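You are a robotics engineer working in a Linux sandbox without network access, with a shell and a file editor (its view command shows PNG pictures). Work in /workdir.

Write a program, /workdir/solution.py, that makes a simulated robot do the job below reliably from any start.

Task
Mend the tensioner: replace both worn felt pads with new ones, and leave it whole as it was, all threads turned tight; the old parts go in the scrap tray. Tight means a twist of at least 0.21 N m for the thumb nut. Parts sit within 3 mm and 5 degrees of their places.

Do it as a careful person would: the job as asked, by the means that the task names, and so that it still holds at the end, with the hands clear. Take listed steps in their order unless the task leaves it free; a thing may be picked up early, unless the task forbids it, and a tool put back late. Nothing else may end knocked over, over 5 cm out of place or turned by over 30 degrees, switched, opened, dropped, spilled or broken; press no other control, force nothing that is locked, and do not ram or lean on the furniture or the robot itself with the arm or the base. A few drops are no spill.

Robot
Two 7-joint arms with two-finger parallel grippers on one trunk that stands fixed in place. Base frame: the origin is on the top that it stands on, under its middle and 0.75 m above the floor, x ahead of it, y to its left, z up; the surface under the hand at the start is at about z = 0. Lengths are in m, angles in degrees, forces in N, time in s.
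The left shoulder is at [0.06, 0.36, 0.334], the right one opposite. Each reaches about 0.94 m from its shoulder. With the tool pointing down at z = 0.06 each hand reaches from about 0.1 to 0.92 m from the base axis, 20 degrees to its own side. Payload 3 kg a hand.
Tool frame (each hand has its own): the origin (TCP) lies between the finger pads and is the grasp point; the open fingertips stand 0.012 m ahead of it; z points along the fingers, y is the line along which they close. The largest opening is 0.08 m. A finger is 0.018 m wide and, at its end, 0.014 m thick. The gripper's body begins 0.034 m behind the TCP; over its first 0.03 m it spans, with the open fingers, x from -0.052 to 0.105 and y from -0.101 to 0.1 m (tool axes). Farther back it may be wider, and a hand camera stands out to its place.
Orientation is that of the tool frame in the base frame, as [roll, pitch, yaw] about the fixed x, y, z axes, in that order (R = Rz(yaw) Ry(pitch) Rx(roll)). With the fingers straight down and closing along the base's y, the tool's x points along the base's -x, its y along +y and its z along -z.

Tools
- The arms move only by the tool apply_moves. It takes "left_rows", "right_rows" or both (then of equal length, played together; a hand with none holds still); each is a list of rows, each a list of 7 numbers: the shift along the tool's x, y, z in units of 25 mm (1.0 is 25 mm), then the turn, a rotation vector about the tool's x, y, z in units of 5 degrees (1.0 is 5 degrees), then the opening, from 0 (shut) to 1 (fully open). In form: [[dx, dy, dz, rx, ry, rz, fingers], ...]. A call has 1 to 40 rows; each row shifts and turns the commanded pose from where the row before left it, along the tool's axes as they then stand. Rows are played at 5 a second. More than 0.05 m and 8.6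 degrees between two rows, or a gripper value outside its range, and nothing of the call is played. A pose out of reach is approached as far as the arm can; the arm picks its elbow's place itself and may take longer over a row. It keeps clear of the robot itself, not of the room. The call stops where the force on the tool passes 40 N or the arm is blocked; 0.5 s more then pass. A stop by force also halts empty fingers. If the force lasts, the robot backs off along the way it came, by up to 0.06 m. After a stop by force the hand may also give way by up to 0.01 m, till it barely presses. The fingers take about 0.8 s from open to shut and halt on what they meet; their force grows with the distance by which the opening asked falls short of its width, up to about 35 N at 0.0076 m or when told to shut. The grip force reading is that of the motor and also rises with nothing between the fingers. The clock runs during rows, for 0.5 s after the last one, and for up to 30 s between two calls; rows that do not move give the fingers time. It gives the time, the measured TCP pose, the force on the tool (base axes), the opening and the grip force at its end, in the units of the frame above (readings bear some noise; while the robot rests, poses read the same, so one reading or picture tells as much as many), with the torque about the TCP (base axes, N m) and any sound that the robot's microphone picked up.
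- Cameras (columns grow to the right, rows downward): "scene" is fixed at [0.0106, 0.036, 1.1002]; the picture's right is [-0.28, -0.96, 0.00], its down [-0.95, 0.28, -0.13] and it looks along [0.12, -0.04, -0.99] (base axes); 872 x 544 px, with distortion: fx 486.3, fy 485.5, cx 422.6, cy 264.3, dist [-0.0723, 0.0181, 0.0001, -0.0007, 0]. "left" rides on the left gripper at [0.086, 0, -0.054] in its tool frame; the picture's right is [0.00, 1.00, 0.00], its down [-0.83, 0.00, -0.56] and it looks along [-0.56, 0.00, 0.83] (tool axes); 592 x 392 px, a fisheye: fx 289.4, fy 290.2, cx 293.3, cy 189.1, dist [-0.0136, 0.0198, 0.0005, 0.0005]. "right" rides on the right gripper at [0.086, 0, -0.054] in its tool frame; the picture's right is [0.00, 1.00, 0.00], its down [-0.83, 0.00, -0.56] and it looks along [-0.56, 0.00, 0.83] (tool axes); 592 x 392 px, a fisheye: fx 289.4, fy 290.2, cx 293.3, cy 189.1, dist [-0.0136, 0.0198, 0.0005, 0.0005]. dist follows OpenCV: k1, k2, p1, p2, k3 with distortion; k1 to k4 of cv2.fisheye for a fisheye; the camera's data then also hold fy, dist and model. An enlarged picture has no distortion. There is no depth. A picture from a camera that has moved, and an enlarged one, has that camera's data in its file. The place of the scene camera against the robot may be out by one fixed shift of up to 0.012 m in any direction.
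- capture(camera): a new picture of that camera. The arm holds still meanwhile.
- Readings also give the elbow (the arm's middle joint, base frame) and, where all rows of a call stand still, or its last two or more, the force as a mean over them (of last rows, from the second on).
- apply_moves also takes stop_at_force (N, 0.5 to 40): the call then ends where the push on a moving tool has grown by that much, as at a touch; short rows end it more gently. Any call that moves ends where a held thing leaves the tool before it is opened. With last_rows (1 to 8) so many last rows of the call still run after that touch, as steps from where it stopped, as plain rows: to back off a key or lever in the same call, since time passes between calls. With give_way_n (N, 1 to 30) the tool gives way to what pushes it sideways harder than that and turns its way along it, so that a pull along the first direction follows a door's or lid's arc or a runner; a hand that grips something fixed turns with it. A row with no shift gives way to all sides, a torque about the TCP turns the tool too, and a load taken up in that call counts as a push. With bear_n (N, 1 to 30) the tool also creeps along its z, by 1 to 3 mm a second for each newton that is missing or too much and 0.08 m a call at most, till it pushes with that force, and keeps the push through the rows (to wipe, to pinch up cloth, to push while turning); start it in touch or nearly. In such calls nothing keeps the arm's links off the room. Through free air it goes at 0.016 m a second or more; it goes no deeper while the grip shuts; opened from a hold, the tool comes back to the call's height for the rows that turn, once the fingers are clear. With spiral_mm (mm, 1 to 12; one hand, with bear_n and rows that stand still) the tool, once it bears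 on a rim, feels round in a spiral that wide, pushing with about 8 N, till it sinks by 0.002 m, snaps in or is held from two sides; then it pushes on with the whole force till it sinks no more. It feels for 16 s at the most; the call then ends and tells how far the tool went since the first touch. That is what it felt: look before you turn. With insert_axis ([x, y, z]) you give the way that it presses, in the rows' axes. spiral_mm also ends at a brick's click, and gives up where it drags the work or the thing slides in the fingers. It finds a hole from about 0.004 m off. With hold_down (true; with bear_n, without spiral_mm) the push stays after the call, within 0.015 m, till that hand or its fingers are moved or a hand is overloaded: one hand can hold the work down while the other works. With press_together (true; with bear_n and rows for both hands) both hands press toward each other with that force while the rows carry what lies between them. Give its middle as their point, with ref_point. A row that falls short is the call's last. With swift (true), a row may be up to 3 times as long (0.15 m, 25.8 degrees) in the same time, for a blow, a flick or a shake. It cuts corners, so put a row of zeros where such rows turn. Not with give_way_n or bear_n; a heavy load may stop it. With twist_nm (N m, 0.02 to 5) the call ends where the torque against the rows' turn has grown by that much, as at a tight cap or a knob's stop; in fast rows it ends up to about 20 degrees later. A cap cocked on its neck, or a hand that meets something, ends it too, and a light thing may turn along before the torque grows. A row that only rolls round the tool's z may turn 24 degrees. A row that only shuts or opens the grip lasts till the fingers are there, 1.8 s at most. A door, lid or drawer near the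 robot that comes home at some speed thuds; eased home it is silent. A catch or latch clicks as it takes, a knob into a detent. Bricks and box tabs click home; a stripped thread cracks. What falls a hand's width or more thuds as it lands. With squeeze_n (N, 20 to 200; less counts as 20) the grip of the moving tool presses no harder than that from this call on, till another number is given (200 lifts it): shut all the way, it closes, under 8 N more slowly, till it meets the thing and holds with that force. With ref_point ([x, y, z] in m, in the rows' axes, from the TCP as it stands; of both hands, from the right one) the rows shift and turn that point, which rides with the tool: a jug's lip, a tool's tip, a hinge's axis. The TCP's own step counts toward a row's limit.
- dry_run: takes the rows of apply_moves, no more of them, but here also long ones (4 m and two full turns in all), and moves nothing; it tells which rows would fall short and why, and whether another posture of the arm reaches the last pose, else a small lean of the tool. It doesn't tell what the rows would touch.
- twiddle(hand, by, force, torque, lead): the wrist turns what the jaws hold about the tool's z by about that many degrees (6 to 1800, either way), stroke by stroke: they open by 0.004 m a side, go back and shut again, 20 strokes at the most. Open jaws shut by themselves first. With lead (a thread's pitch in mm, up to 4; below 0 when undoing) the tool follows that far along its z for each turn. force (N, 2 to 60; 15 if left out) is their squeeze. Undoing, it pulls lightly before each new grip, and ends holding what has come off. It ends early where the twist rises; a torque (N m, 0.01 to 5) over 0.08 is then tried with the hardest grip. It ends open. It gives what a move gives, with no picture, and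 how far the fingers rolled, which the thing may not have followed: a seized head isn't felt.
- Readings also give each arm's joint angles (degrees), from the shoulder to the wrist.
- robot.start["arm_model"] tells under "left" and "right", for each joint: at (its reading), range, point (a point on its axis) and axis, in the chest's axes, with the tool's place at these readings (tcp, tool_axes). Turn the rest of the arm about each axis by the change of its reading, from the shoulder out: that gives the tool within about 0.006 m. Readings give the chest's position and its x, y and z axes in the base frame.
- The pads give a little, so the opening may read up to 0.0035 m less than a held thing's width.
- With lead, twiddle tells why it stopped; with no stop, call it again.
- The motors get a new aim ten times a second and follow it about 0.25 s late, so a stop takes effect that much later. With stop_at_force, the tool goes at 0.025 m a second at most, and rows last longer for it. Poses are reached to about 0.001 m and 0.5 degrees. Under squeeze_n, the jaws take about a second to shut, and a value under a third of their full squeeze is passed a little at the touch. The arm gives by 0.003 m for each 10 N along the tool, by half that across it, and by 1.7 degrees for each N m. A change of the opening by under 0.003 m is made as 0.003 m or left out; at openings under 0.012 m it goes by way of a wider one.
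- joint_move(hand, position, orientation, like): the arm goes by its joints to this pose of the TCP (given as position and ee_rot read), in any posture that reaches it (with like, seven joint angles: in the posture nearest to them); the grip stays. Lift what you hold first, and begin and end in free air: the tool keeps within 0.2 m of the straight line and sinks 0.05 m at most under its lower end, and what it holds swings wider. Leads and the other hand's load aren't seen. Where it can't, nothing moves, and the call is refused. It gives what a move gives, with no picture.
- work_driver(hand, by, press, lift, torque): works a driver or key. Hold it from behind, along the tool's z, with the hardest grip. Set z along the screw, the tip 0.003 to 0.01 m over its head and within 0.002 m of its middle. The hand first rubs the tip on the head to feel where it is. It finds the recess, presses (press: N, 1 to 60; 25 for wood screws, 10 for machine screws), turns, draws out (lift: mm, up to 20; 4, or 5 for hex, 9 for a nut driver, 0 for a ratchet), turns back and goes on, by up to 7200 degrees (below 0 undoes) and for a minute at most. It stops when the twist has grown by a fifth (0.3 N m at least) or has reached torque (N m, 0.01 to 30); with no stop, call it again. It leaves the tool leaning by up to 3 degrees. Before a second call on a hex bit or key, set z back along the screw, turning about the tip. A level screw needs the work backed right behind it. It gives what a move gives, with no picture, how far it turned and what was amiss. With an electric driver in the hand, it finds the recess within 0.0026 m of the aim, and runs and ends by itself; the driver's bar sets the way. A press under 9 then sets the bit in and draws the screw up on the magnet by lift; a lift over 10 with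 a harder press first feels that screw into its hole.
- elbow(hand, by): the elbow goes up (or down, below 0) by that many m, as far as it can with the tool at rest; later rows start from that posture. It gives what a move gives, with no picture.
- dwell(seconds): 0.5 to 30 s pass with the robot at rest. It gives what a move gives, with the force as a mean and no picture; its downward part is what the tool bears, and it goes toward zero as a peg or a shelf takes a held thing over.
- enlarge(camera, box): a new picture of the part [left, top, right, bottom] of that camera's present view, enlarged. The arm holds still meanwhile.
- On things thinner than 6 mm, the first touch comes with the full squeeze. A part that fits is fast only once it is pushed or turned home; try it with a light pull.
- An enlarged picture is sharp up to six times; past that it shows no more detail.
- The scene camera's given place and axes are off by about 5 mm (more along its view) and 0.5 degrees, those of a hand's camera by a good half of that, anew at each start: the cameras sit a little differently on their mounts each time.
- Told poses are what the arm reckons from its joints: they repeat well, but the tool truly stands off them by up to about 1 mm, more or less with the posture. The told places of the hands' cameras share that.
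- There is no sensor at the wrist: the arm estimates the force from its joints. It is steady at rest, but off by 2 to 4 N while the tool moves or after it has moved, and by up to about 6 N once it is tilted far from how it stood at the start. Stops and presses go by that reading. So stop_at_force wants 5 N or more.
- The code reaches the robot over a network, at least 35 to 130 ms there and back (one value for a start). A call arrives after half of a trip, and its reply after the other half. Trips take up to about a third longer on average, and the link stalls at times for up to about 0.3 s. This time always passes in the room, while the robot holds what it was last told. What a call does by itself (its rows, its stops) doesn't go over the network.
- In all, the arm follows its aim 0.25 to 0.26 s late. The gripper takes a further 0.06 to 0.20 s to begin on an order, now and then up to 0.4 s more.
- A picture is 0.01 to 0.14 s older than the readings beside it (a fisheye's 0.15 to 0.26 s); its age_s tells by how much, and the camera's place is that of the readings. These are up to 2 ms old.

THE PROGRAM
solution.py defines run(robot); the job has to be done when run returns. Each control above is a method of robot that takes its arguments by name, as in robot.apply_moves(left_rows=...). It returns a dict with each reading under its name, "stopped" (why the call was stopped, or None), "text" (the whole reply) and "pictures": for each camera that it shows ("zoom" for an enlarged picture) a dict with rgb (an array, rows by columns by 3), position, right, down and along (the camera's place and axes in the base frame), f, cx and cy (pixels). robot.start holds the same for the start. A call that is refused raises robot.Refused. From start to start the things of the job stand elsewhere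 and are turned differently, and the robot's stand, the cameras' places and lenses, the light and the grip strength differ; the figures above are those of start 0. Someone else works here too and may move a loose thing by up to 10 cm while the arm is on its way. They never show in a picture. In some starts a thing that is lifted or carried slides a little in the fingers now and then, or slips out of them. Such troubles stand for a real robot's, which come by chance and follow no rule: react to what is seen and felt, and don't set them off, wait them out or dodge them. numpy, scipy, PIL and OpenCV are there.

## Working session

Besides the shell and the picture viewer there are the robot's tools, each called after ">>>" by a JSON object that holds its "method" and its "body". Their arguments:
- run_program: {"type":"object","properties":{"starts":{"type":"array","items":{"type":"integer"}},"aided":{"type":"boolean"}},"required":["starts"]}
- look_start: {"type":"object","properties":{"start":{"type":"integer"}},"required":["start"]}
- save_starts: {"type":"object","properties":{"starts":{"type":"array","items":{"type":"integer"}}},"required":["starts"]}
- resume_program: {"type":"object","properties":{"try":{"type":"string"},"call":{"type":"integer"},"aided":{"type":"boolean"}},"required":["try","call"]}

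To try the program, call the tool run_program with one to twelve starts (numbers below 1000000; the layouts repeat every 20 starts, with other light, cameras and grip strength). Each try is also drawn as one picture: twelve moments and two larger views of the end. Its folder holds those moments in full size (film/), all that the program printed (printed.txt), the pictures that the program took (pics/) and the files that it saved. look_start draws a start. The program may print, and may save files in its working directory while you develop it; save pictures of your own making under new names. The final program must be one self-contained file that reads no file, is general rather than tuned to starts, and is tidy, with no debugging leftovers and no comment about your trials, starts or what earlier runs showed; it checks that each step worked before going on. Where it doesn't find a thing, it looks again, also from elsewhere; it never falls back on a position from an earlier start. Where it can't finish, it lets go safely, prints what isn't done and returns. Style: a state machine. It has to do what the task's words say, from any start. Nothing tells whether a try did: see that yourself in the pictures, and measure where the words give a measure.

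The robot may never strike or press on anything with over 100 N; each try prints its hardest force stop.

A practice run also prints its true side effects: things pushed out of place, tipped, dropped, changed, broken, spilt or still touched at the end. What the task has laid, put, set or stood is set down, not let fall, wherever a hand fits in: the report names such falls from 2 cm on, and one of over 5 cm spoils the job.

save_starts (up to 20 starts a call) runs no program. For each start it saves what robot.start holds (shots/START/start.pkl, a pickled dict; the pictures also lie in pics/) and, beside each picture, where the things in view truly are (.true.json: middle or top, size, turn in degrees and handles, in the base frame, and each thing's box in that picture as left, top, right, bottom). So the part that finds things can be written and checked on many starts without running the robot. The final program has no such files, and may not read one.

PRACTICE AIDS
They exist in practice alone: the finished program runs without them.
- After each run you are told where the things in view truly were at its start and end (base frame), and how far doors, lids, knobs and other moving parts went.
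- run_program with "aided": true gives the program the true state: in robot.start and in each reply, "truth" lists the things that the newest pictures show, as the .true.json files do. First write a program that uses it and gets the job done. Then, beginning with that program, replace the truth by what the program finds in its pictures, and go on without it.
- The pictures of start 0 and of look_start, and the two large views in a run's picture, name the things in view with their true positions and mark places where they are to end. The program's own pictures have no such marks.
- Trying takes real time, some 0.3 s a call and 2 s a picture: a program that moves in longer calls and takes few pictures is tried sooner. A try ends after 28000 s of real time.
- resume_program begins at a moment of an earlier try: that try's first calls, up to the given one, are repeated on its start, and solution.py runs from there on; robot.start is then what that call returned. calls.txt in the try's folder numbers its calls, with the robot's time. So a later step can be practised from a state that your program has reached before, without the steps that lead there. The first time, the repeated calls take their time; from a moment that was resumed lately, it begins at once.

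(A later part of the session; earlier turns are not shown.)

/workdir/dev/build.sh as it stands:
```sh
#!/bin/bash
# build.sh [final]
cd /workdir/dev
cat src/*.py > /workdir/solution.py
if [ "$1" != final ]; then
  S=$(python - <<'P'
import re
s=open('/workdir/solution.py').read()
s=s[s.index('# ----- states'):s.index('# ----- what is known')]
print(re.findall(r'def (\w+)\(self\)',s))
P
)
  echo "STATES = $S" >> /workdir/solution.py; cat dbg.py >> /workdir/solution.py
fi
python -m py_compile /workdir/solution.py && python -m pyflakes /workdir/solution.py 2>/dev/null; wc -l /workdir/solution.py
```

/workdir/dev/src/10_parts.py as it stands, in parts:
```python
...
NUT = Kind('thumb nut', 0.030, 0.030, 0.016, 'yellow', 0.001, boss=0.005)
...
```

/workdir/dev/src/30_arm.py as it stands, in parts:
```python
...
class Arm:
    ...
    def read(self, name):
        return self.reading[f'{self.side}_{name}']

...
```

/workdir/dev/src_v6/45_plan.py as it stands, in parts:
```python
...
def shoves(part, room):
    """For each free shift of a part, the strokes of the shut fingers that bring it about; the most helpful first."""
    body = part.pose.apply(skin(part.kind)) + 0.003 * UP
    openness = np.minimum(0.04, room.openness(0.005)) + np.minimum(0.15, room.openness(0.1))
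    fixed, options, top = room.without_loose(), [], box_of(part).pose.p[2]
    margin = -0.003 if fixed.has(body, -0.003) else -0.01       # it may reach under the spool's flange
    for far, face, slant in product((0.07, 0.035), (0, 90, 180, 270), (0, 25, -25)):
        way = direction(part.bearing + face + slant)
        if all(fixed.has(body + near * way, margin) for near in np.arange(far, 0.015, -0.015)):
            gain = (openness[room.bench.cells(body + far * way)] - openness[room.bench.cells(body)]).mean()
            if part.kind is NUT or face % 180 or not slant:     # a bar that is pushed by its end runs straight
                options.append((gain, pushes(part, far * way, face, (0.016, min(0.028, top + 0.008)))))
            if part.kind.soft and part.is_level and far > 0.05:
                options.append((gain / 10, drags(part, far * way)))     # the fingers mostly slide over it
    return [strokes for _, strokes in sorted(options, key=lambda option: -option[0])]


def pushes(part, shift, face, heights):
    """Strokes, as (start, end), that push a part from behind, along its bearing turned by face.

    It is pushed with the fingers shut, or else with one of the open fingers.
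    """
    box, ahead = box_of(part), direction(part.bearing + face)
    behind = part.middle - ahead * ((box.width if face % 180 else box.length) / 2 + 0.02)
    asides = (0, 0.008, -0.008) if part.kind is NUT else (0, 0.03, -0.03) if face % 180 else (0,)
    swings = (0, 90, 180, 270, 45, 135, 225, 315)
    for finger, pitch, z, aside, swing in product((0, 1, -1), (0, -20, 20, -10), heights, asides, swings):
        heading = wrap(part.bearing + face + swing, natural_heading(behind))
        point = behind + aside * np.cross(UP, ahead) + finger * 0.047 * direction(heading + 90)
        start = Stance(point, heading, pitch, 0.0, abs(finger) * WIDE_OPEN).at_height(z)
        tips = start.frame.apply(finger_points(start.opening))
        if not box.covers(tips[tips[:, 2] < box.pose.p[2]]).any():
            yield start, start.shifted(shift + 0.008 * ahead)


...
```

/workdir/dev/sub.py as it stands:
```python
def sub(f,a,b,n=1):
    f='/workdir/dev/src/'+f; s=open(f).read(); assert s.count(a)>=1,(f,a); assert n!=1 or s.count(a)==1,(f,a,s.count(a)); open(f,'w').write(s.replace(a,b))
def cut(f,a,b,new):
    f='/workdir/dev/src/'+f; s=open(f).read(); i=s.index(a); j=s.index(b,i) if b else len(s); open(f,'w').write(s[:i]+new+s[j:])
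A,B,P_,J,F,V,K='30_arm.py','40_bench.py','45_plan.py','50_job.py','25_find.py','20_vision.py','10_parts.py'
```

```bash
cd /workdir; sed -n 400,760p dev/src/50_job.py
```

```text
        except (Trouble, self.robot.Refused):
            self.arm.play([self.arm.stance.at_height(0.012)], 0.004, stop_at_force=6)
        self.arm.fingers(min(WIDE_OPEN, self.arm.read('opening') + 0.02))
        self.arm.play([self.arm.stance.at_height(HIGH)])
        print(f'Not finished. On the studs: {", ".join(kind.name for kind in self.stack) or "nothing"}; '
              f'thumb nuts: {" and ".join(self.nuts)}; worn pads in the tray: {len(self.scrap)} of 2.')

    # ----- what is known

    @property
    def wanted(self):
        """The kind of part to be brought next, if any."""
        if self.stack.count(WORN_PAD) + len(self.scrap) < 2:
            return WORN_PAD
        if self.stack == MENDED_STACK:
            return NUT if OFF in self.nuts else None
        return MENDED_STACK[len(self.stack)] if self.stack == MENDED_STACK[:len(self.stack)] else None

    @property
    def sought(self):
        """The loose part to be picked up next, if one is known."""
        due = (part for part in self.loose if part.hinders or not part.lies_on_mat or part.kind is self.wanted)
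        return min(due, key=lambda part: (not part.hinders, part.lies_on_mat), default=None)

    @property
    def scrapped(self):
        return [Part(WORN_PAD, self.tray @ pose) for pose in self.scrap]

    def enter(self, part):
        """Enter a part that has been found. What fell where it belongs counts as loose, to be set down anew."""
        kind, seat = part.kind, self.seat([*self.stack, part.kind])
        fell, self.fell = self.fell, False
        stud = int(np.argmin([apart(part.pose.p, stud) for stud in studs(self.site)]))
        if kind is NUT and part.tilt < 1 and apart(part.pose.p, studs(self.site)[stud]) < 0.004:
            self.nuts[stud], self.half_turns[stud] = TO_TIGHTEN if self.stack == MENDED_STACK else TO_UNDO, 0
        elif kind is not NUT and part.is_level and np.linalg.norm(part.pose.p - seat.p) < 0.004 and not fell:
            self.stack.append(kind)
        elif kind is WORN_PAD and self.in_tray(part.pose) and not fell:
            self.scrap.append(self.tray.inverse() @ part.pose)
        else:
            self.loose.insert(0, part)

    def seat(self, stack):
        """The pose of the top part of a stack."""
        return self.site.at_height(PEDESTAL_TOP + sum(kind.height for kind in stack))

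    def room(self, but=None, whole=False):
        """The room on the bench without one of the parts, or as it will be with the tensioner whole."""
        state = () if whole else (self.stack, [nut != OFF for nut in self.nuts])
        boxes = tensioner_boxes(self.site, *state) + (tray_boxes(self.tray) if self.tray else [])
        boxes += [box_of(part) for part in self.loose + self.scrapped if part is not but]
        return Room(self.bench, boxes + self.taken * whole, [box_of(but)] if but else [])

    def in_tray(self, pose):
        return bool(self.tray and Box(self.tray, TRAY.length, TRAY.width).covers(pose.apply(skin(WORN_PAD))).all())

    def grips(self, kind):
        """Whether the fingers are shut on something about as wide as a part of this kind."""
        return (kind is not None and 0.6 * kind.width - 0.002 < self.arm.read('opening') < kind.width + 0.008
                and self.arm.read('finger_force') > 1.0)

    @property
    def slide(self):
        """How the held part is off a plain hold."""
        return plain_hold(self.held).inverse() @ self.hold

    def holds_level(self):
        return self.slide.angle < 32 and abs(self.slide.R[2, 1]) < 0.1

    def holds_squarely(self):
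        squeezed = self.held.soft and self.arm.stance.opening == 0
        return (abs(self.slide.p[0]) < 0.006 and abs(self.slide.p[2]) < 0.003 and not squeezed
                and Part(self.held, self.slide).tilt < 4 and abs(self.slide.yaw) < 2.5)

    def stance_for(self, pose):
        """How the hand must stand for the part that it holds to have a pose."""
        tool = pose @ self.hold.inverse()
        return Stance.of(tool, self.arm.stance.opening, natural_heading(tool.p))

    def stance_on(self, pose, floor):
        """The same, at the height at which the part, or else the hand, comes down on a floor."""
        stance = self.stance_for(pose)
        lowest = [stance.frame.apply(points)[:, 2].min() - clearance for points, clearance in (
            (self.hold.apply(skin(self.held)), 0), (finger_points(self.held.release), FINGER_CLEARANCE + 0.0002),
            (PALM, PALM_CLEARANCE + 0.0002))]
        return stance.raised(floor - min(lowest))

    # ----- looking

    def look(self):
        self.arm.rest()
        picture = self.robot.capture(camera='right')['pictures']['right']
        if self.mat is None:
            self.mat = mat_colour(View(picture, self.mount, (1, 1, 1)))
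        view = View(picture, self.mount, self.mat)
        if self.held is not PLATE:      # which mirrors the mat
            self.bench.add(view)
        return view

    def look_about(self, finds):
        """Look from one place after another until a picture shows what is sought. Returns whether one did."""
        for lookout in self.tour:
            way = self.route(self.room(), replace(lookout, opening=self.arm.stance.opening if self.held else WIDE_OPEN))
            if way:
                self.arm.move(*way)
                if finds(self.look()):
                    return True
        self.tour, self.refuted = iter(LOOKOUTS), []
        return False

    def note(self, view, kind, least=0.5):
        """Remember what may be loose parts of a kind. Returns whether there were new ones."""
        count = len(self.loose)
        for guess in patches(view, kind, kind.height):
            known = any(apart(guess.p, part.pose.p) < 0.02 for part in self.loose + self.scrapped + self.refuted)
            if not known and apart(guess.p, self.site.p) > 0.035 and self.bench.lies_open(kind, guess):
                pose = snap_level(view, kind, guess, 0.008)
                if support(view, kind, pose) > least:
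                    self.loose.append(Part(kind, pose))
        return len(self.loose) > count

    def note_tray(self, view):
        tray = find_tray(view, self.tray)
        self.tray = tray or self.tray
        return tray is not None

    def sight(self, part):
        """Bring the pose of a part on the mat up to date. Returns whether it is still there."""
        view = self.look()
        pose = snap_level(view, part.kind, part.pose, 0.012)
        if not is_there(view, part.kind, pose):
            return False
        part.pose = pose
        return True

    def locate(self, part):
        """Look from all sides round the place where a part was. Returns it as it now lies, or None."""
        spot, room = part.middle, self.room(but=part)
        for _ in range(2):
            views, headings = [], natural_heading(spot) + np.arange(-120, 121, 60)
            for heading in headings[::1 if self.arm.stance.heading < headings[2] else -1]:
                if way := next(filter(None, (self.route(room, stance) for stance in lookouts(spot, heading))), None):
                    self.arm.move(*way)
                    views.append(self.look())
            if len(views) < 2:
                return None
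            room = self.room(but=part)
            found = make_out(views, part.kind.flat or part.kind, spot, room)
            if apart(found.middle, spot) < (0.08 if found.sureness > Search.SURE else 0.03):
                break
            spot = found.middle
        return replace(found, pose=found.pose.facing(part.pose.yaw)) if found.sureness > Search.SURE else None

    def sits(self, view, part, uprights):
        """Whether a part is seen in its place on the studs."""
        pose = vote(view, part.kind, part.pose, (0.0015, 0.0015, 0, 0, 0, 1.5), uprights)
        pose = fit(view, part.kind, pose, (0.001, 0.001, 0.001, 0, 0, 1), uprights)
        return support(view, part.kind, pose, uprights) > 0.55

    def measure_hold(self):
        """See how the part sits in the fingers. Returns whether that could be told."""
        if self.held.flat or self.slide.angle > 45:
            return False
        view, kind, tool = self.look(), self.held, self.arm.frame
        if not self.grips(kind):
            raise Trouble(f'the {kind.name} has left the fingers')
        if kind.soft:       # which is squeezed, and may stay a little askew
            kind = replace(kind, width=min(self.arm.read('opening'), kind.width))
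        if kind is NUT:     # whose distance is hard to tell, so the hold that fits is kept
            kind = NUT_FACE
            pose = vote(view, kind, tool @ self.hold, (0.002, 0.0007, 0.001, 0, 0, 0))
            if support(view, kind, fit(view, kind, pose, (0.0007, 0.0004, 0.0007, 0.3, 1, 0))) > 0.7:
                return True
        pose = vote(view, kind, tool @ self.hold, (0.011, 0, 0.004, 0, 8, 6 * kind.soft))
        spin = 0 if kind is NUT_FACE else 2 if kind.soft else 0.3
        pose = fit(view, kind, pose, (0.002, 0.0004, 0.002, 0.3, 2, spin))
        if support(view, kind, pose) < 0.6:
            return False
        self.hold = tool.inverse() @ pose
        return True

    def is_held_well(self):
        """Whether the hold is seen to be square. Once the part has been taken anew twice, feel has to do."""
        doubted = self.doubts < 2 and not (self.measure_hold() and self.holds_squarely())
        self.doubts = self.doubts + 1 if doubted else 0
        return not doubted

    # ----- doing

    def fits(self, room, stance, winding=140):
        load = (self.hold.apply(skin(self.held)), self.held.release) if self.held else ()
        return may_reach(stance, winding) and room.takes(stance, *load)

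    def route(self, room, goal, below=(), kinds=(low_ways, high_ways)):
        """A free way in reach to a stance, from which the hand can go on to those below.

        If the arm's posture stands in the way, it is straightened first.
        """
        here, hub, hitch = self.arm.stance, self.site.at_height(TRAVEL).p, None
        if not self.fits(room, goal):
            return None
        for ways in kinds:
            free = (way for way in ways(here, goal, hub) if all(
                self.fits(room, stance, 160) if ways is low_ways else may_reach(stance, 160)
                for stance in steps(here, way, 0.02, 10)))
            for way in islice(free, 3):
                hitch = self.arm.hitch([*way, *below])
                if hitch is None:
                    return way
                if 'no clear posture' in hitch:
                    return None
        if hitch and self.arm.straighten():
            return self.route(room, goal, below, kinds)
        return None

    def plan(self, room, tight, goals):
        """One of the first of these low stances that fit in the tight room, and the way to its hover; or None twice.

        What slips out on a high way bounces far, so a low way to a worse stance is preferred.
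        """
        goals = islice((goal for goal in goals if self.fits(tight, goal) and self.fits(tight, goal.raised(NEAR))
                        and not goal.is_among(self.arm.balks + self.tried)), 72)
        while batch := list(islice(goals, 12 if self.held else 1)):
            for ways, goal in product((low_ways, high_ways), batch):
                if way := self.route(room, hover_over(goal), (goal.raised(NEAR), goal), [ways]):
                    return way, goal
        return None, None

    def go_over(self, room, goals):
        """Carry the held part to over one of these stances. Returns which."""
        way, goal = self.plan(room, room, goals)
        if way is None:
            raise Trouble(f'there is no room to put the {self.held.name} down')
        self.arm.move(*way)
        return goal

    def go(self, goal):
        way = self.route(self.room(), goal)
        if way is None:
            raise Trouble('there is no free way')
        self.arm.move(*way)

    def rise(self):
        """Go up to the height for travel, by feel as long as the fingers are among things."""
        if not self.arm.feel(max(self.arm.stance.p[2], min(self.arm.stance.p[2] + 0.025, 0.105)), 15, 0.005):
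            raise Trouble('the hand is caught')
        self.arm.move(self.arm.stance.at_height(max(TRAVEL, self.arm.stance.p[2])), shift=0.015)

    def shut(self, part):
        """Shut the fingers on a part. Returns whether they hold it.

        To pinch felt they start from close by, and again if they have overshot.
        """
        if not (part.kind.soft and part.is_level):
            self.arm.fingers(0.0)
            return self.grips(part.kind)
        for gap in (0.003, 0.004, 0.0025, 0.005):
            self.arm.fingers(part.kind.width + gap)
            self.arm.fingers(pinch(part.kind))
            self.arm.rest()
            if 1.8 < self.arm.read('finger_force') < 7:
                break
        return self.grips(part.kind)

    def take(self, part, grasp):
        """Shut the fingers on a part and lift it, slowly as long as it may be on the studs."""
        kind, goal, self.astray = part.kind, grasp.stance(part), part
        self.tried.append(goal)
        self.arm.settle(goal.raised(NEAR))
        if not self.arm.feel(goal.p[2], 8) and self.arm.height > goal.p[2] + 0.003:
            raise Trouble(f'the fingers met something over the {kind.name}')
        if grasp.skew and kind.soft:    # a pinch would leave it askew
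            self.arm.fingers(0.0)
        if not self.shut(part):
            raise Trouble(f'the fingers did not shut on the {kind.name}')
        self.held, self.hold = kind, grasp.hold(part)
        self.bench.clear(box_of(part))
        on_studs = apart(goal.p, self.site.p) < 0.06
        if not self.arm.feel(max(goal.p[2] + 0.02, (STUD_TOP + 0.025) * on_studs), 15, 0.004):
            raise Trouble(f'the {kind.name} is caught')
        self.arm.move(replace(hover_over(goal), opening=self.arm.stance.opening), shift=0.02)
        if not self.grips(kind):
            raise Trouble(f'the {kind.name} has left the fingers')
        self.tour, self.refuted, self.tried = iter(LOOKOUTS), [], []

    def put_down(self, goal, leeway):
        """Set the held part down; it may touch sooner by the leeway.

        Without one it is not known how the part hangs in the fingers, so it is felt for early and pressed flat.
        """
        kind, (early, force) = self.held, (NEAR, 6) if leeway else (2 * NEAR, 14)
        self.arm.move(goal.raised(early), shift=0.02)
        self.arm.feel(goal.p[2] - (0.0005 if kind.soft else 0.004), force)
        if leeway and self.arm.height > goal.p[2] + leeway:
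            self.taken.append(box_of(Part(kind, self.arm.frame @ self.hold)))
            raise Trouble(f'something lies where the {kind.name} was to go')
        self.let_go()
        goal = replace(goal, opening=self.arm.stance.opening)
        self.arm.move(goal.raised(NEAR), hover_over(goal), shift=0.02)

    def let_go(self):
        """Open the fingers a little. What they held is astray until it has been seen again."""
        opening = self.arm.read('opening') + 0.01
        if self.held is not None:
            self.astray, opening = Part(self.held, self.arm.frame @ self.hold), max(opening, self.held.release)
        self.held = self.hold = None
        self.arm.fingers(min(WIDE_OPEN, opening))

    def nut_stance(self, stud, heading):
        z = NUT_TOP + NUT.grip_height + max(0, HALF_TURNS - self.half_turns[stud]) * LEAD
        return Stance(np.array([*studs(self.site)[stud][:2], z]), heading, opening=NUT.release)

    def reach_nut(self, stud, heading):
        goal = self.nut_stance(stud, heading)
        if np.linalg.norm(goal.p - self.arm.stance.p) > 0.008:
            self.go(goal.at_height(TRAVEL))
            self.arm.settle(goal.raised(0.025))
            if not self.arm.feel(goal.p[2], 8, 0.005):
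                self.miss_nut(stud)

    def grip_nut(self, stud, heading):
        """Open, swing back to the start of a stroke, and shut on the nut."""
        here, start = self.arm.stance, self.nut_stance(stud, heading)
        self.arm.move(replace(here, opening=start.opening), replace(start, heading=here.heading), start, start,
                      replace(start, opening=0.0), swing=22.5)
        if abs(self.arm.read('opening') - NUT.width) > 0.004:
            self.miss_nut(stud)

    def miss_nut(self, stud):
        if self.half_turns[stud] < 3:       # so loose that it may have come off
            self.nuts[stud], self.astray = OFF, Part(NUT, Frame.level(*studs(self.site)[stud]))
        raise Trouble('the fingers did not get hold of a thumb nut')

    def turn_by_feel(self, end):
        """Turn a nut on in small steps. Returns the twist at which it came to bear, or 0.

        With a weak grip the fingers ride over the knurl, and so open a little, before the twist is ample.
        The reading has an offset, so the twist is taken as its fall when the fingers open.
        """
        idle = np.median(self.idle_twist or [0.0])
        twists, narrowest = [], self.arm.read('opening')
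        for stance in steps(self.arm.stance, [end], 0.01, 6):
            self.arm.move(stance)
            twists.append(self.arm.read('moment')[2])
            narrowest = min(narrowest, self.arm.read('opening'))
            rides, peak = self.arm.read('opening') > narrowest + 0.0004, max(twists[-4:])
            if peak - idle > (LEAST_TWIST if rides else AMPLE_TWIST):
                self.arm.fingers(NUT.release)
                return peak - self.arm.read('moment')[2]
        return 0.0


def run(robot):
    Job(robot).run()
```

```bash
cd /workdir; cat dev/src/00_head.py dev/src/10_parts.py dev/src/40_bench.py
```

```text
"""Mend the wire tensioner: replace its two worn felt pads.

The right arm does the work, guided by its hand camera; the left arm is put out of the way.
Lengths are in metres and angles in degrees unless a name says otherwise.
"""
from copy import copy
from dataclasses import dataclass, replace
from itertools import islice, product, starmap

import cv2
import numpy as np
from scipy.spatial.transform import Rotation


# ---------------------------------------------------------------------------------------------
# The parts
# ---------------------------------------------------------------------------------------------

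@dataclass(frozen=True)
class Kind:
    """Size and look of a part. Its frame lies in the middle of its top, x along its length."""
    name: str
    length: float
    width: float
    height: float
    colour: str
    grip_height: float = 0.0    # of the TCP over its top
    boss: float = 0.0           # how much of the height is a boss under its body
    soft: bool = False
    grooved: bool = False
    flat: 'Kind' = None         # of a bar on its edge: the same as it lies flat

    @property
    def size(self):
        return np.array([self.length, self.width, self.height])

    @property
    def middle(self):
        return np.array([0.0, 0.0, (self.boss - self.height) / 2])

    @property
    def release(self):
        """An opening of the fingers that lets go of it."""
        return (self.flat or self).width + 0.01


NUT = Kind('thumb nut', 0.030, 0.030, 0.016, 'yellow', 0.001, boss=0.005)
NUT_FACE = replace(NUT, colour='brass')     # the flat of its top, which alone stands out when seen close by
GUARD = Kind('wire guard', 0.102, 0.044, 0.008, 'yellow', 0.0055)
PLATE = Kind('pressure plate', 0.094, 0.036, 0.008, 'grey', 0.0055)
NEW_PAD = Kind('new pad', 0.088, 0.028, 0.010, 'grey', 0.0045, soft=True)
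WORN_PAD = Kind('worn pad', 0.088, 0.028, 0.010, 'grey', 0.0045, soft=True, grooved=True)
TRAY = Kind('scrap tray', 0.150, 0.130, 0.028, 'red')

WORN_STACK = [WORN_PAD, WORN_PAD, PLATE, GUARD]
MENDED_STACK = [NEW_PAD, NEW_PAD, PLATE, GUARD]

STUD_OFFSET = 0.032
STUD_TOP = 0.081
HOLE_RADIUS = 0.0048
BASE_TOP = 0.012
PEDESTAL_TOP = 0.028
GUARD_TOP = 0.064
NUT_TOP = 0.080
TRAY_FLOOR = 0.004
TRAY_WALL = 0.004
BENCH = (-0.16, 0.70, -0.62, 0.62)

UP = np.array([0.0, 0.0, 1.0])


def turn(axes, degrees):
    return Rotation.from_euler(axes, degrees, degrees=True).as_matrix()


def wrap(degrees, around=0.0, period=360.0):
    return around + (degrees - around + period / 2) % period - period / 2


def direction(degrees):
    return np.array([np.cos(np.radians(degrees)), np.sin(np.radians(degrees)), 0.0])


def apart(a, b):
    """Distance between two points as seen from above."""
    return float(np.hypot(a[0] - b[0], a[1] - b[1]))


def lattice(xs, ys, zs):
    return np.stack(np.meshgrid(xs, ys, zs, indexing='ij'), -1).reshape(-1, 3)


@dataclass(frozen=True, eq=False)
class Frame:
    """A position and an orientation."""
    p: np.ndarray
    R: np.ndarray

    @staticmethod
    def level(x, y, z, yaw=0.0):
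        return Frame(np.array([x, y, z], float), turn('z', yaw))

    def __matmul__(self, other):
        return Frame(self.p + self.R @ other.p, self.R @ other.R)

    def inverse(self):
        return Frame(-self.R.T @ self.p, self.R.T)

    def apply(self, points):
        return np.asarray(points) @ self.R.T + self.p

    def nudged(self, step):
        """This frame after a shift and a rotation vector (radians) along its own axes."""
        return self @ Frame(np.array(step[:3], float), Rotation.from_rotvec(step[3:6]).as_matrix())

    def at_height(self, z):
        return Frame(np.array([self.p[0], self.p[1], z]), self.R)

    def facing(self, yaw):
        """This frame, or the same turned end for end if that lies nearer to a yaw."""
        return self @ Frame.level(0, 0, 0, wrap(self.yaw, yaw, 180) - self.yaw)

    @property
    def yaw(self):
        return float(np.degrees(np.arctan2(self.R[1, 0], self.R[0, 0])))

    @property
    def angle(self):
        return float(np.degrees(Rotation.from_matrix(self.R).magnitude()))


@dataclass(eq=False)
class Part:
    kind: Kind
    pose: Frame
    sureness: float = 0.0       # of the search from all sides that has found it
    hinders: bool = False       # the hand from getting at another

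    @property
    def middle(self):
        return self.pose.apply(self.kind.middle)

    @property
    def tilt(self):
        return float(np.degrees(np.arccos(np.clip(self.pose.R[2, 2], -1, 1))))

    @property
    def is_level(self):
        return self.tilt < 1 or self.tilt > 179

    @property
    def is_on_edge(self):
        return self.kind is not NUT and abs(self.pose.R[2, 1]) > 1.4 * abs(self.pose.R[2, 2])

    @property
    def lies_on_mat(self):
        """Flat and the right way up."""
        return self.tilt < 1 and abs(self.pose.p[2] - self.kind.height) < 0.002

    @property
    def bearing(self):
        """Which way a bar points as seen from above, or which way a nut is tipped."""
        x, y, _ = self.pose.R[:, 2 if self.kind is NUT and not self.is_level else 0]
        return float(np.degrees(np.arctan2(y, x)))

    @property
    def turned_over(self):
        return Part(self.kind, self.pose @ Frame(2 * self.kind.middle, turn('x', 180)))

    @property
    def edgewise(self):
        """A bar on its edge, taken for a narrow and tall one that stands upright."""
        kind, upward = self.kind, self.pose.R[:, 1] * np.sign(self.pose.R[2, 1])
        return Part.lying(Kind(kind.name, kind.length, kind.height, kind.width, kind.colour, flat=kind),
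                          self.middle + (upward - UP) * kind.width / 3, self.bearing, self.slope(self.bearing))

    def slope(self, heading):
        """How far the part is tipped up toward a heading."""
        ahead = direction(heading)
        if self.kind is NUT:
            return float(np.degrees(np.arctan2(-self.pose.R[:, 2] @ ahead, self.pose.R[2, 2])))
        return wrap(float(np.degrees(np.arctan2(self.pose.R[2, 0], self.pose.R[:, 0] @ ahead))), 0, 180)

    @staticmethod
    def lying(kind, middle, heading, slope=0.0):
        orientation = turn('yz', [-slope, heading])
        return Part(kind, Frame(middle - orientation @ kind.middle, orientation))


# ---------------------------------------------------------------------------------------------
# Room on the bench
# ---------------------------------------------------------------------------------------------

TALL = 0.28
PALM_CLEARANCE, FINGER_CLEARANCE = 0.006, 0.001
NO_LOAD = np.zeros((0, 3))
PALM = np.vstack([lattice(np.linspace(-0.027, 0.027, 5), np.linspace(-0.102, 0.102, 19), [-0.035]),
                  lattice([-0.034, 0.034], np.linspace(-0.104, 0.104, 9), [-0.06, -0.1]),
                  lattice(np.linspace(0.07, 0.105, 4), np.linspace(-0.03, 0.03, 5), [-0.041]),
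                  lattice([0.05, 0.12], [-0.03, 0, 0.03], [-0.075]),
                  lattice([-0.04, -0.052], [-0.02, 0, 0.02], [-0.044, -0.062, -0.082]),
                  *[arc(0, -back, 0.065, 0, 360, 12)[0] for back in (0.12, 0.17, 0.22, 0.29)]])


def finger_points(opening):
    """Points on the skin of the fingers, in the tool frame."""
    tip = lattice([-0.009, 0, 0.009], opening / 2 + np.array([0, 0.007, 0.014]), [FINGERTIP])
    link = lattice([-0.01, 0.01], [opening / 2], [0]) + np.array([[[0, 0.02, -0.008]], [[0, 0.032, -0.02]]])
    finger = np.vstack([tip, *link])
    return np.vstack([finger, finger * [1, -1, 1]])


def footprint(kind, grown=0.0):
    """Points over the bottom of a rectangle round a part, in the part's frame."""
    xs, ys = (np.linspace(-half, half, int(half / 0.005) + 2)
              for half in (kind.length / 2 + grown, kind.width / 2 + grown))
    return lattice(xs, ys, [-kind.height])


def skin(kind):
    """Points over a part's surface, in its own frame."""
    if kind is NUT:
        rings = (0, 0.015), (NUT.boss - NUT.height, 0.015), (-NUT.height, 0.008)
        return np.vstack([arc(0, z, radius, 0, 360, 16)[0] for z, radius in rings])
    return np.vstack([footprint(kind), footprint(kind) + kind.height * UP])


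@dataclass(frozen=True, eq=False)
class Box:
    """Something that stands on the bench, given by the middle of its top and its extent; a disc if it has no width."""
    pose: Frame
    length: float
    width: float = 0.0
    loose: bool = False

    def covers(self, points, margin=0.0):
        local = np.abs(self.pose.inverse().apply(points))
        if not self.width:
            return np.hypot(local[..., 0], local[..., 1]) < self.length / 2 + margin
        return (local[..., 0] < self.length / 2 + margin) & (local[..., 1] < self.width / 2 + margin)


CAMERA_POST = Box(Frame.level(0, 0, TALL), 0.08)
LEFT_COLUMN = Box(Frame.level(0.02, 0.36, TALL), 0.22, 0.13)
LEFT_FOOT = [Box(Frame.level(-0.015, 0.36, 0.02), 0.15, 0.185), Box(Frame.level(0.06, 0.36, 0.02, 45), 0.125, 0.125)]


def box_of(part):
    frame = Frame.level(*part.middle[:2], 0, part.bearing)
    points = (frame.inverse() @ part.pose).apply(skin(part.kind))
    return Box(frame.at_height(points[:, 2].max()), *2 * np.abs(points[:, :2]).max(0), loose=True)


def boxes_at(pose, sizes):
    return [Box((pose @ Frame.level(x, y, 0)).at_height(top), *extent) for x, y, top, *extent in sizes]


def tensioner_boxes(site, stack=MENDED_STACK, with_nuts=(True, True)):
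    """Base, its tabs, spool and pin, pedestal, the parts of the stack, and the studs or their nuts."""
    sizes = [(0, 0.0485, BASE_TOP, 0.140, 0.177), (0, 0, 0.008, 0.186, 0.030),
             (0.003, 0.094, 0.056, 0.068), (0.003, 0.094, 0.062, 0.010), (0, 0, PEDESTAL_TOP, 0.090, 0.030)]
    for kind in stack:
        sizes.append((0, 0, sizes[-1][2] + kind.height, kind.length, kind.width))
    for x, with_nut in zip((STUD_OFFSET, -STUD_OFFSET), with_nuts):
        sizes.append((x, 0, NUT_TOP + 0.004, NUT.width) if with_nut else (x, 0, STUD_TOP, 0.008))
    return boxes_at(site, sizes)


def tray_boxes(tray):
    """Floor and walls."""
    x, y = (TRAY.length - TRAY_WALL) / 2, (TRAY.width - TRAY_WALL) / 2
    return boxes_at(tray, [(0, 0, TRAY_FLOOR, TRAY.length, TRAY.width),
                           *[(side * x, 0, TRAY.height, TRAY_WALL, TRAY.width) for side in (-1, 1)],
                           *[(0, side * y, TRAY.height, TRAY.length, TRAY_WALL) for side in (-1, 1)]])


class Bench:
    """How tall things on the bench can be at most: space through which the mat was seen is free."""
    CELL = 0.005

    def __init__(self):
        self.grid = ground_grid(0.0, self.CELL)
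        self.heights = np.full(self.grid.shape[:2], TALL, np.float32)

    def add(self, view):
        bare = bare_mat(view)
        for z in (0.0, 0.02, 0.04, 0.055, 0.07, 0.09, 0.11, 0.14, 0.18, 0.23):
            pixels, told = plan_pixels(view, self.grid + z * UP)
            free = cv2.erode(told * cv2.remap(bare, np.float32(pixels), None, cv2.INTER_NEAREST), np.ones((3, 3)))
            self.heights[(free > 0) & (self.heights > z)] = z

    def clear(self, box):
        """Forget a low thing that has been taken away."""
        self.heights[box.covers(self.grid, 0.02) & (self.heights < 0.06)] = 0

    def lies_open(self, kind, pose):
        """Whether there is room round a part, as there is not round a picture of one."""
        rim = footprint(kind, 0.018)
        rim = rim[~Box(Frame.level(0, 0, 0), kind.length, kind.width).covers(rim, 0.012)]
        return np.mean(self.heights[self.cells(pose.apply(rim))] < 0.06) > 0.5

    def cells(self, points):
        index = np.rint((points[..., :2] - self.grid[0, 0, :2]) / self.CELL).astype(int)
        return tuple(np.moveaxis(np.clip(index, 0, np.array(self.heights.shape) - 1), -1, 0))


class Room:
    """The free space over a bench on which these boxes stand; ignored ones are about to be moved."""

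    def __init__(self, bench, boxes, ignored=()):
        self.bench, self.boxes, self.clearance = bench, boxes, PALM_CLEARANCE
        heights = bench.heights.copy()
        for box in [*boxes, *ignored]:
            heights[box.covers(bench.grid, 0.018)] = 0
        by_robot = LEFT_COLUMN.covers(bench.grid, 0.07) | CAMERA_POST.covers(bench.grid, 0.05)
        heights[by_robot | (bench.grid[..., 0] < -0.02)] = 0    # the arm keeps clear of the robot by itself
        for box in (*LEFT_FOOT, LEFT_COLUMN, CAMERA_POST):
            heights[box.covers(bench.grid)] = box.pose.p[2]
        heights = cv2.morphologyEx(heights, cv2.MORPH_OPEN, np.ones((3, 3)))
        self.heights = cv2.dilate(heights, np.ones((3, 3)))

    def without_loose(self):
        room = copy(self)
        room.boxes = [box for box in self.boxes if not box.loose]
        return room

    def snug(self):
        """The same with hardly any safety margin, for where the hand goes by feel."""
        room = copy(self)
        room.heights, room.clearance = cv2.erode(self.heights, np.ones((5, 5))), 0.002
        return room

    def has(self, points, margin=0.004):
        if (points[:, 2] < self.heights[self.bench.cells(points)]).any():
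            return False
        for box in self.boxes:
            low = points[points[:, 2] < box.pose.p[2]]
            if len(low) and box.covers(low, margin).any():
                return False
        return True

    def takes(self, stance, load=NO_LOAD, opening=None):
        """Whether the hand fits in here, together with the points of its load."""
        tool, fingers = stance.frame, finger_points(stance.opening if opening is None else opening)
        return (self.has(tool.apply(PALM) - self.clearance * UP)
                and self.has(tool.apply(fingers) - FINGER_CLEARANCE * UP, 0.002)
                and self.has(tool.apply(load) + 0.004 * UP))

    def is_solid(self, points):
        """Which points lie within a box or something tall."""
        solid = self.heights[self.bench.cells(points)] > 0.1
        for box in self.boxes:
            solid |= box.covers(points) & (points[..., 2] < box.pose.p[2] - 0.001)
        return solid

    def gaps_under(self, points):
        """How far points lie over the mat or the top of a box; below 0 if they are a little sunk into it."""
        gaps = points[..., 2]
        for box in self.boxes:
            over, margin = points[..., 2] - box.pose.p[2], -0.004
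            if box.loose:       # it may have been knocked aside
                over = np.abs(over)
            elif box.length < 0.012:    # a part may hang on a stud at any height
                over, margin = np.maximum(0, over), 0.003
            gaps = np.where(box.covers(points, margin) & (over > -0.01), np.minimum(gaps, over), gaps)
        return gaps

    def openness(self, height):
        """For each cell, the distance to the nearest thing that is taller than this."""
        free = self.heights < height
        for box in self.boxes:
            free &= ~box.covers(self.bench.grid) | (box.pose.p[2] < height)
        return cv2.distanceTransform(np.uint8(free), cv2.DIST_L2, 5) * self.bench.CELL
```

```bash
cd /workdir/dev; cp -r src src_v7; cd src; python - <<'P'
exec(open('../sub.py').read())
sub(P_,"options.append((gain, pushes(part, far * way, face, (0.016, min(0.028, top + 0.008)))))",
"options.append((gain, pushes(part, far * way, face, heights)))")
sub(P_,"""    margin = -0.003 if fixed.has""","""    heights = sorted({0.016, min(0.028, top + 0.006), top + 0.006})
    margin = -0.003 if fixed.has""")
sub(P_,"""    asides = (0, 0.008, -0.008) if part.kind is NUT else (0, 0.03, -0.03) if face % 180 else (0,)
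""","""    asides = (0, 0.03, -0.03) if part.kind is not NUT and face % 180 else (0, 0.008, -0.008)
""")
sub(P_,"product((0, 1, -1), (0, -20, 20, -10), heights, asides, swings)","product((0, 1, -1), (0, -20, 20, -10, 35), heights, asides, swings)")
P
cd /workdir; dev/build.sh; python dev/t_sh2.py
```

```text
2190 /workdir/solution.py
063_start743 grasps 2 shoves 4 [(4, [-3.0, -78.0], 46, [-2.0, 35.0], 0.0), (4, [-2.0, -43.0], 46, [-2.0, 35.0], 0.0), (3, [3.0, 78.0], 46, [-182.0, -10.0], 0.0), (2, [2.0, 43.0], 46, [-182.0, -10.0], 0.0)] 4s
063_start750 grasps 0 shoves 0 [] 5s
063_start758 grasps 0 shoves 2 [(6, [10.0, 77.0], 48, [-165.0, 20.0], 0.0), (14, [4.0, 42.0], 48, [15.0, -20.0], 0.0)] 4s
```

```bash
cd /workdir; cat dev/src/30_arm.py dev/src/27_locate.py
```

```text
# ---------------------------------------------------------------------------------------------
# Moving
# ---------------------------------------------------------------------------------------------

SHOULDER = np.array([0.06, -0.36, 0.334])
WRIST_OFFSET = 0.088    # from the tool's axis to the end of the forearm
WIDE_OPEN = 0.08
FINGERTIP = 0.012       # ahead of the TCP
USUAL_POSTURE = [35, -25, 20, 120, 0, 80, -30]


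class Trouble(Exception):
    """A step did not go as it should."""


@dataclass(frozen=True, eq=False)
class Stance:
    """How the hand stands: pointing down with the tool's x along heading, leant by pitch and roll.

    The heading is not wrapped, so that it also tells how far the wrist is wound.
    """
    p: np.ndarray
    heading: float
    pitch: float = 0.0
    roll: float = 0.0
    opening: float = WIDE_OPEN

    @staticmethod
    def of(frame, opening, near):
        roll, pitch, yaw = Rotation.from_matrix(frame.R).as_euler('xyz', degrees=True)
        return Stance(frame.p, wrap(yaw, near), -pitch, wrap(roll - 180), opening)

    @property
    def angles(self):
        return np.array([self.heading, self.pitch, self.roll])

    @property
    def frame(self):
        return Frame(self.p, turn('xyz', [180 + self.roll, -self.pitch, self.heading]))

    @property
    def wrist(self):
        return self.frame.apply([0, 0, -0.207])

    def at_height(self, z):
        return replace(self, p=np.array([self.p[0], self.p[1], z]))

    def shifted(self, shift):
        return replace(self, p=self.p + shift)

    def raised(self, rise):
        return self.shifted(rise * UP)

    def is_among(self, others):
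        return any(apart(self.p, other.p) < 0.05 and np.abs(self.angles - other.angles).sum() < 5 for other in others)

    def toward(self, goal, share):
        angles = self.angles + share * (goal.angles - self.angles)
        return Stance(self.p + share * (goal.p - self.p), *angles, goal.opening)


def steps(start, path, shift, swing):
    """The stances on the way from start through those of a path, no farther apart than given."""
    for goal in path:
        count = max(np.linalg.norm(goal.p - start.p) / shift, np.abs(goal.angles - start.angles).sum() / swing)
        count = max(1, int(np.ceil(count - 1e-6)))
        yield from (start.toward(goal, (k + 1) / count) for k in range(count))
        start = goal


def natural_heading(point):
    """The middle of the wrist's range for work at a point."""
    return np.degrees(np.arctan2(point[1] - SHOULDER[1], point[0] - SHOULDER[0])) - 135


def may_reach(stance, winding=140):
    """A quick test that keeps the wrist off the wall and the elbow from folding up, where the arm would jam."""
    wrist = stance.wrist
    wound = stance.heading - natural_heading(wrist)
    if wrist[2] < 0.17 and wound > 55:      # a low wrist does not clear the bench when it points outward
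        return False
    x, y, z = (wrist - SHOULDER) @ stance.frame.R
    span = np.hypot(np.hypot(x, y) - WRIST_OFFSET, z)
    return max(stance.p[0], wrist[0]) < BENCH[1] - 0.14 and 0.215 < span < 0.725 and abs(wound) < winding


class Arm:
    """One arm. It keeps track of the commanded stance, from which all rows count."""

    def __init__(self, robot, side):
        self.robot, self.side, self.reading = robot, side, robot.start
        self.stance = Stance.of(self.frame, self.read('opening'), -180)
        self.balks = []     # stances that it did not get to

    def read(self, name):
        return self.reading[f'{self.side}_{name}']

    @property
    def frame(self):
        return Frame(np.array(self.read('position')), turn('xyz', self.read('ee_rot')))

    @property
    def height(self):
        return self.read('position')[2]

    def frame_at(self, joints):
        """The tool's frame at these joint angles."""
        start = self.robot.start
        model, chain = start['arm_model'][self.side], Frame(np.array(start['chest position']), np.eye(3))
        for angle, at, point, axis in zip(joints, model['at'], model['point'], model['axis']):
            spin = Rotation.from_rotvec((angle - at) * np.array(axis), degrees=True).as_matrix()
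            chain = chain @ Frame(point - spin @ point, spin)
        return chain @ Frame(np.array(model['tcp']), np.array(model['tool_axes']).T)

    def rows(self, stances):
        rows = []
        for before, after in zip([self.stance, *stances], stances):
            change = before.frame.inverse() @ after.frame
            spin = Rotation.from_matrix(change.R).as_rotvec(degrees=True)
            rows.append(np.round([*change.p / 0.025, *spin / 5, min(1.0, after.opening / WIDE_OPEN)], 6).tolist())
        return {f'{self.side}_rows': rows}

    def hitch(self, path):
        """What would keep the arm from going through the stances of a path, or None."""
        rows = self.rows(list(steps(self.stance, path, 0.08, 30))[:40])
        return self.robot.dry_run(**rows).get(f'{self.side} hand would fall short')

    def play(self, path, shift=0.04, swing=8.0, **options):
        """Go through the stances of a path. Returns why the arm stopped early, or None.

        It goes on a few times after falling short, or after a slip that leaves the part in the fingers.
        """
        ahead, retries = list(steps(self.stance, path, shift, swing)), 3
        while ahead:
            stances, ahead, opening = ahead[:40], ahead[40:], self.read('opening')
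            self.reading = self.robot.apply_moves(**self.rows(stances), **options)
            stop = self.reading['stopped']
            misses = [stance.frame.inverse() @ self.frame for stance in stances]
            pressed = 'bear_n' in options
            if not (stop or pressed) and np.linalg.norm(misses[-1].p) < 0.008 and misses[-1].angle < 4:
                self.stance = stances[-1]
                continue
            row = int(np.argmin([np.linalg.norm(miss.p) + miss.angle / 300 for miss in misses]))
            self.stance = Stance.of(self.frame, stances[row].opening, stances[row].heading)
            still_holds = self.read('finger_force') > 2 and abs(self.read('opening') - opening) < 0.002
            if pressed or not retries or stop and not ('left the tool' in stop and still_holds):
                return stop if stop or pressed else 'the arm fell short'
            ahead, retries = list(steps(self.stance, stances[row:] + ahead, shift, swing)), retries - 1
        return None

    def move(self, *path, **options):
        if stop := self.play(path, **options):
            self.fail(stop, path[-1])

    def fail(self, stop, goal):
        if 'left the tool' not in stop:
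            self.balks.append(goal)
        raise Trouble(stop)

    def ease(self):
        """While the arm is jammed against itself so that it cannot rise, level the hand, unwind it and reach out."""
        for attempt in range(18):
            here, natural = self.stance, natural_heading(self.stance.p)
            if self.hitch([here.raised(0.03)]) is None:
                break
            option = (replace(here, pitch=0.6 * here.pitch, roll=0.6 * here.roll),
                      replace(here, heading=here.heading + np.clip(natural - here.heading, -15, 15)),
                      here.shifted(0.01 * direction(natural + 135)))[attempt % 3]
            if self.hitch([option]) is None:
                self.play([option], stop_at_force=10)

    def straighten(self):
        """Take a contorted arm by its joints back to the usual posture, unless the hand would sink on the way.

        Returns whether it moved.
        """
        postures = np.linspace(self.read('joint angles'), USUAL_POSTURE, 6)
        frames = [self.frame_at(joints) for joints in postures]
        contorted = (np.abs(postures[0, :5:2]) > [155, 155, 110]).any()
        if not contorted or min(frame.p[2] for frame in frames) < 0.11:
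            return False
        for joints, frame in zip(postures[1:], frames[1:]):
            angles = Rotation.from_matrix(frame.R).as_euler('xyz', degrees=True)
            self.reading = self.robot.joint_move(hand=self.side, position=frame.p.tolist(),
                                                 orientation=angles.tolist(), like=joints.tolist())
            stop = self.reading['stopped']
            self.stance = Stance.of(self.frame if stop else frame, self.stance.opening, natural_heading(frame.p))
            if stop:
                raise Trouble(stop)
        return True

    def settle(self, goal):
        """Go to a stance and take out what the reading shows it to be off."""
        self.move(goal)
        for _ in range(4):
            error = goal.frame.inverse() @ self.frame
            if np.linalg.norm(error.p) < 0.0009 and error.angle < 0.8:
                break
            self.stance = goal.toward(Stance.of(self.frame, goal.opening, goal.heading), 0.65)
            self.move(goal)

    def feel(self, z, force=6.0, shift=0.003, slack=0.006):
        """Go straight up or down to a height. Returns False if the tool met something first.

        The force reading jumps now and then, so a touch more than slack short of that height
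        counts only if it comes again.
        """
        start, touched = self.stance, np.inf
        while stop := self.play([start.at_height(z)], shift, stop_at_force=force):
            if 'the force on the tool' not in stop:
                self.fail(stop, start.at_height(z))
            self.stance = start.at_height(self.height)
            if abs(self.height - z) < slack or abs(self.height - touched) < 0.002:
                return False
            touched = self.height
        return True

    def feel_round(self, force, radius_mm):
        """Press down and circle until what the hand holds sinks."""
        self.play([self.stance] * 3, bear_n=force, spiral_mm=radius_mm)

    def fingers(self, opening):
        self.play([replace(self.stance, opening=opening)])

    def rest(self):
        self.play([self.stance])


# ---------------------------------------------------------------------------------------------
# Seeing a part that has fallen, however it lies
# ---------------------------------------------------------------------------------------------

def wire_frame(kind):
    """Points and tangents along all of a part's edges, and the normals of the two faces at each."""
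    edges = []
    if kind is NUT:
        circles = [(0, -0.0004, 0.015, 1, 20), (0, 0.0004 + NUT.boss - NUT.height, 0.015, -1, 20), (0, 0, 0.0042, 1, 8),
                   (0, -NUT.height, 0.008, -1, 12), (0, -NUT.height, 0.0046, -1, 8)]
    else:
        circles = [(x, z, HOLE_RADIUS, face, 6)
                   for x in (-STUD_OFFSET, STUD_OFFSET) for z, face in ((0, 1), (-kind.height, -1))]
        half, axes = kind.size / 2, np.eye(3)
        for (axis, count), one, other in product(((0, 9), (1, 4), (2, 1)), (-1, 1), (-1, 1)):
            one, other = one * axes[axis - 1], other * axes[axis - 2]
            edges += [((along * axes[axis] + one + other - UP) * half, axes[axis], one, other)
                      for along in np.linspace(-1, 1, 2 * count + 1)[1::2]]
    for x, z, radius, face, count in circles:
        edges += [(point, tangent, face * UP, np.cross(tangent, UP) if radius > 0.01 else face * UP)
                  for point, tangent in zip(*arc(x, z, radius, 0, 360, count))]
    return np.float32(edges).transpose(1, 0, 2)


def flesh(kind):
    """Points spread through a part's body."""
    if kind is NUT:
        return np.vstack([arc(0, z, 0.011, 0, 360, 6)[0] for z in (-0.002, -0.009)])
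    half = np.array([kind.length / 2 - 0.004, kind.width / 2 - 0.004, 0.0])
    return lattice(np.linspace(-1, 1, 6), (-1, 1), [0]) * half + kind.middle


def edge_maps(view):
    """For each of eight directions, how clear an edge runs that way through each pixel."""
    red, green, blue = np.log(view.rgb + 12).transpose(2, 0, 1)
    shades = np.stack([green, 1.5 * (red - green), blue - green], -1)
    du, dv = (cv2.Sobel(shades, -1, *order) / 8 for order in ((1, 0), (0, 1)))
    doubled = ((du + 1j * dv) ** 2).sum(-1)
    size, across = np.sqrt(np.abs(doubled)), np.angle(doubled) / 2
    v, u = np.indices(size.shape, np.float32)
    beside = [cv2.remap(size, u + side * np.cos(across), v + side * np.sin(across), cv2.INTER_LINEAR)
              for side in (-1, 1)]
    worth = (size >= np.maximum(*beside)) * size ** 2 / (size ** 2 + 0.03 ** 2)
    return np.stack([worth * np.sin(across - k * np.pi / 8) ** 8 for k in range(8)], -1).astype(np.float32)


class Search:
    """Finds the pose of a part near a spot from several pictures, by breeding ever better guesses."""
    CELL, RADIUS, TOP = 0.003, 0.15, 0.12
    SURE, CERTAIN = 0.45, 0.55

    def __init__(self, views, kind, spot, room):
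        self.views, self.kind, self.room, self.random = views, kind, room, np.random.default_rng(0)
        self.edges = [edge_maps(view) for view in views]
        xs, ys = (np.arange(middle - self.RADIUS, middle + self.RADIUS, self.CELL) for middle in spot[:2])
        self.cells = lattice(xs, ys, np.arange(self.CELL / 2, self.TOP, self.CELL)).reshape(len(xs), len(ys), -1, 3)
        votes = np.zeros(self.cells.shape[:3])
        for view in views:
            red, blue, told = plan_view(view, self.cells)
            votes += told * (1.0 * has_colour(kind.colour, red, blue) - 1.5 * has_colour('mat', red, blue))
        votes[room.is_solid(self.cells)] = 0
        self.filled = np.pad(np.clip(votes / max(2, len(views) - 1), 0, 1), 1)

    def colour_score(self, places, turns):
        points = flesh(self.kind)
        if self.kind is PLATE:      # only the face that is uppermost has its colour; the others mirror the mat
            up = turns[:, None, 2]
            uppermost = (np.abs(up) == np.abs(up[..., 1:]).max(-1, keepdims=True))
            points = np.where(uppermost, PLATE.middle + np.sign(up) * PLATE.size / 2, points)
        points = points @ turns.transpose(0, 2, 1) + places[:, None]
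        index = np.rint((points - self.cells[0, 0, 0]) / self.CELL).astype(int) + 1
        return self.filled[tuple(np.clip(index, 0, np.array(self.filled.shape) - 1).transpose(2, 0, 1))].mean(1)

    def footing_score(self, places, turns, slack):
        """Less than 1 for guesses that float, and much less for those that sink into what is under them."""
        gaps = self.room.gaps_under(skin(self.kind) @ turns.transpose(0, 2, 1) + places[:, None]).min(1)
        floating = np.interp(gaps - slack, (0.001, 0.002, 0.012, 0.03), (1, 0.85, 0.85, 0.6))
        return floating * np.exp(-(np.minimum(0, gaps + slack) / 0.003) ** 2)

    def edge_score(self, places, turns, maps):
        """How well the edges that show of each guess lie on those of the better pictures."""
        points, tangents, one, other = wire_frame(self.kind)[:, None] @ np.float32(turns).transpose(0, 2, 1)
        points, scores = points + np.float32(places)[:, None], []
        if self.kind is PLATE:
            one, other = (normals * (normals[..., 2:] > 0.6) for normals in (one, other))
        for view, edges in zip(self.views, maps):
            sight = np.float32(view.camera.p) - points
            sight /= np.linalg.norm(sight, axis=-1, keepdims=True)
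            seen = np.maximum((sight * one).sum(-1), (sight * other).sum(-1)) > 0.15
            pixels = view.project(points)
            along = view.project(points + 0.001 * tangents) - pixels
            way = np.rint(np.arctan2(along[..., 1], along[..., 0]) * 8 / np.pi).astype(int) % 8
            inside = view.shows(pixels)
            u, v = (np.rint(pixels).astype(int) * inside[..., None]).transpose(2, 0, 1)
            scores.append((edges[v, u, way] * inside * seen).sum(1) / (seen.sum(1) + 1))
        return np.sort(scores, axis=0)[-3:].mean(0)

    def first_guesses(self, count):
        """Poses round the cells that have the part's colour: level, upside down, or anyhow."""
        weights = self.filled[1:-1, 1:-1, 1:-1].ravel() ** 4 + 1e-12
        middles = self.cells.reshape(-1, 3)[self.random.choice(len(weights), count, p=weights / weights.sum())]
        angles = self.random.uniform(-180, 180, (count, 3))
        angles[:, :2] *= [1, 0.3] * self.random.choice([0, 0.2, 1], (count, 1))
        angles[:, 0] += self.random.choice([0, 90, 180], count, p=[0.4, 0.2, 0.4])
        turns = turn('xyz', angles)
        return middles + self.random.normal(0, self.CELL / 2, (count, 3)) - turns @ self.kind.middle, turns

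    def run(self):
        """The best pose, and how sure it is. Guesses that lie face up, on edge and face down breed apart."""
        places, turns = self.first_guesses(300_000)
        best = np.argsort(-self.colour_score(places, turns) + self.random.uniform(0, 0.2, len(places)))[:15_000]
        places, turns, middle = places[best], turns[best], self.kind.middle
        for blur, parents in ((4, 200), (3, 100), (2.5, 50), (2, 30), (1.5, 15), (1.2, 8), (1, 4), (1, 2)):
            maps = [np.minimum(1, cv2.GaussianBlur(edges, (0, 0), blur) * 2.5 * blur) for edges in self.edges]
            scores = self.edge_score(places, turns, maps) * (0.5 + 0.5 * self.colour_score(places, turns))
            scores *= self.footing_score(places, turns, 0.0008 * blur)
            order = np.argsort(-scores)
            pose, sureness = Frame(places[order[0]], turns[order[0]]), float(scores[order[0]])
            faces = np.digitize(turns[order, 2, 2], (-0.7, 0.7))
            order = np.resize(np.concatenate([order[faces == face][:parents] for face in range(3)]), 3600)
            noise = self.random.normal(0, 1, (len(order), 6)) * self.random.uniform(0, 0.0007 * blur, (len(order), 1))
            noise[:3 * parents] = 0
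            middles = places[order] + turns[order] @ middle + noise[:, :3]
            swing = 2 * noise[:, 3:] / [self.kind.width, self.kind.length, self.kind.length]
            turns = turns[order] @ Rotation.from_rotvec(swing).as_matrix()
            places = middles - turns @ middle
        return pose, sureness


def at_rest(kind, pose):
    """The part in a pose that was found, made level and laid on the mat if it nearly is."""
    part = Part(kind, pose)
    if kind is not NUT and part.tilt > 90:      # bars are alike on both faces
        part = part.turned_over
    slope = wrap(0, part.tilt, 180)
    if abs(part.tilt - slope) > (12 if kind is NUT else 3.5):
        return part
    part = Part.lying(kind, part.middle, -90 if kind is NUT else part.bearing, slope)
    return Part(kind, part.pose.at_height(kind.height)) if abs(part.pose.p[2] - kind.height) < 0.003 else part


def resembles(views, part):
    """Whether the pictures agree that a part is of its kind. Pads differ only by the groove."""
    kind, verdicts = part.kind, []
    if part.lies_on_mat and not any(is_there(view, kind, snap_level(view, kind, part.pose, 0.003)) for view in views):
        return False
    for view, pose in product(views, (part.pose, part.turned_over.pose)):
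        eye = pose.inverse().apply(view.camera.p)
        if kind.soft and eye[2] > 0.4 * np.linalg.norm(eye) and view.shows(view.project(pose.apply(skin(kind)))).all():
            verdicts.append(is_grooved(top_colours(view, kind, pose)) == kind.grooved)
    return np.mean(verdicts or [True]) >= 0.5


def make_out(views, kind, spot, room):
    """The likeliest part of a kind near a spot. Other things like it are passed over."""
    for _ in range(3):
        pose, sureness = Search(views, kind, spot, room).run()
        part = at_rest(kind, pose)
        if sureness < Search.SURE or resembles(views, part):
            return replace(part, sureness=sureness)
        room = Room(room.bench, [*room.boxes, box_of(part)])
    return part
```

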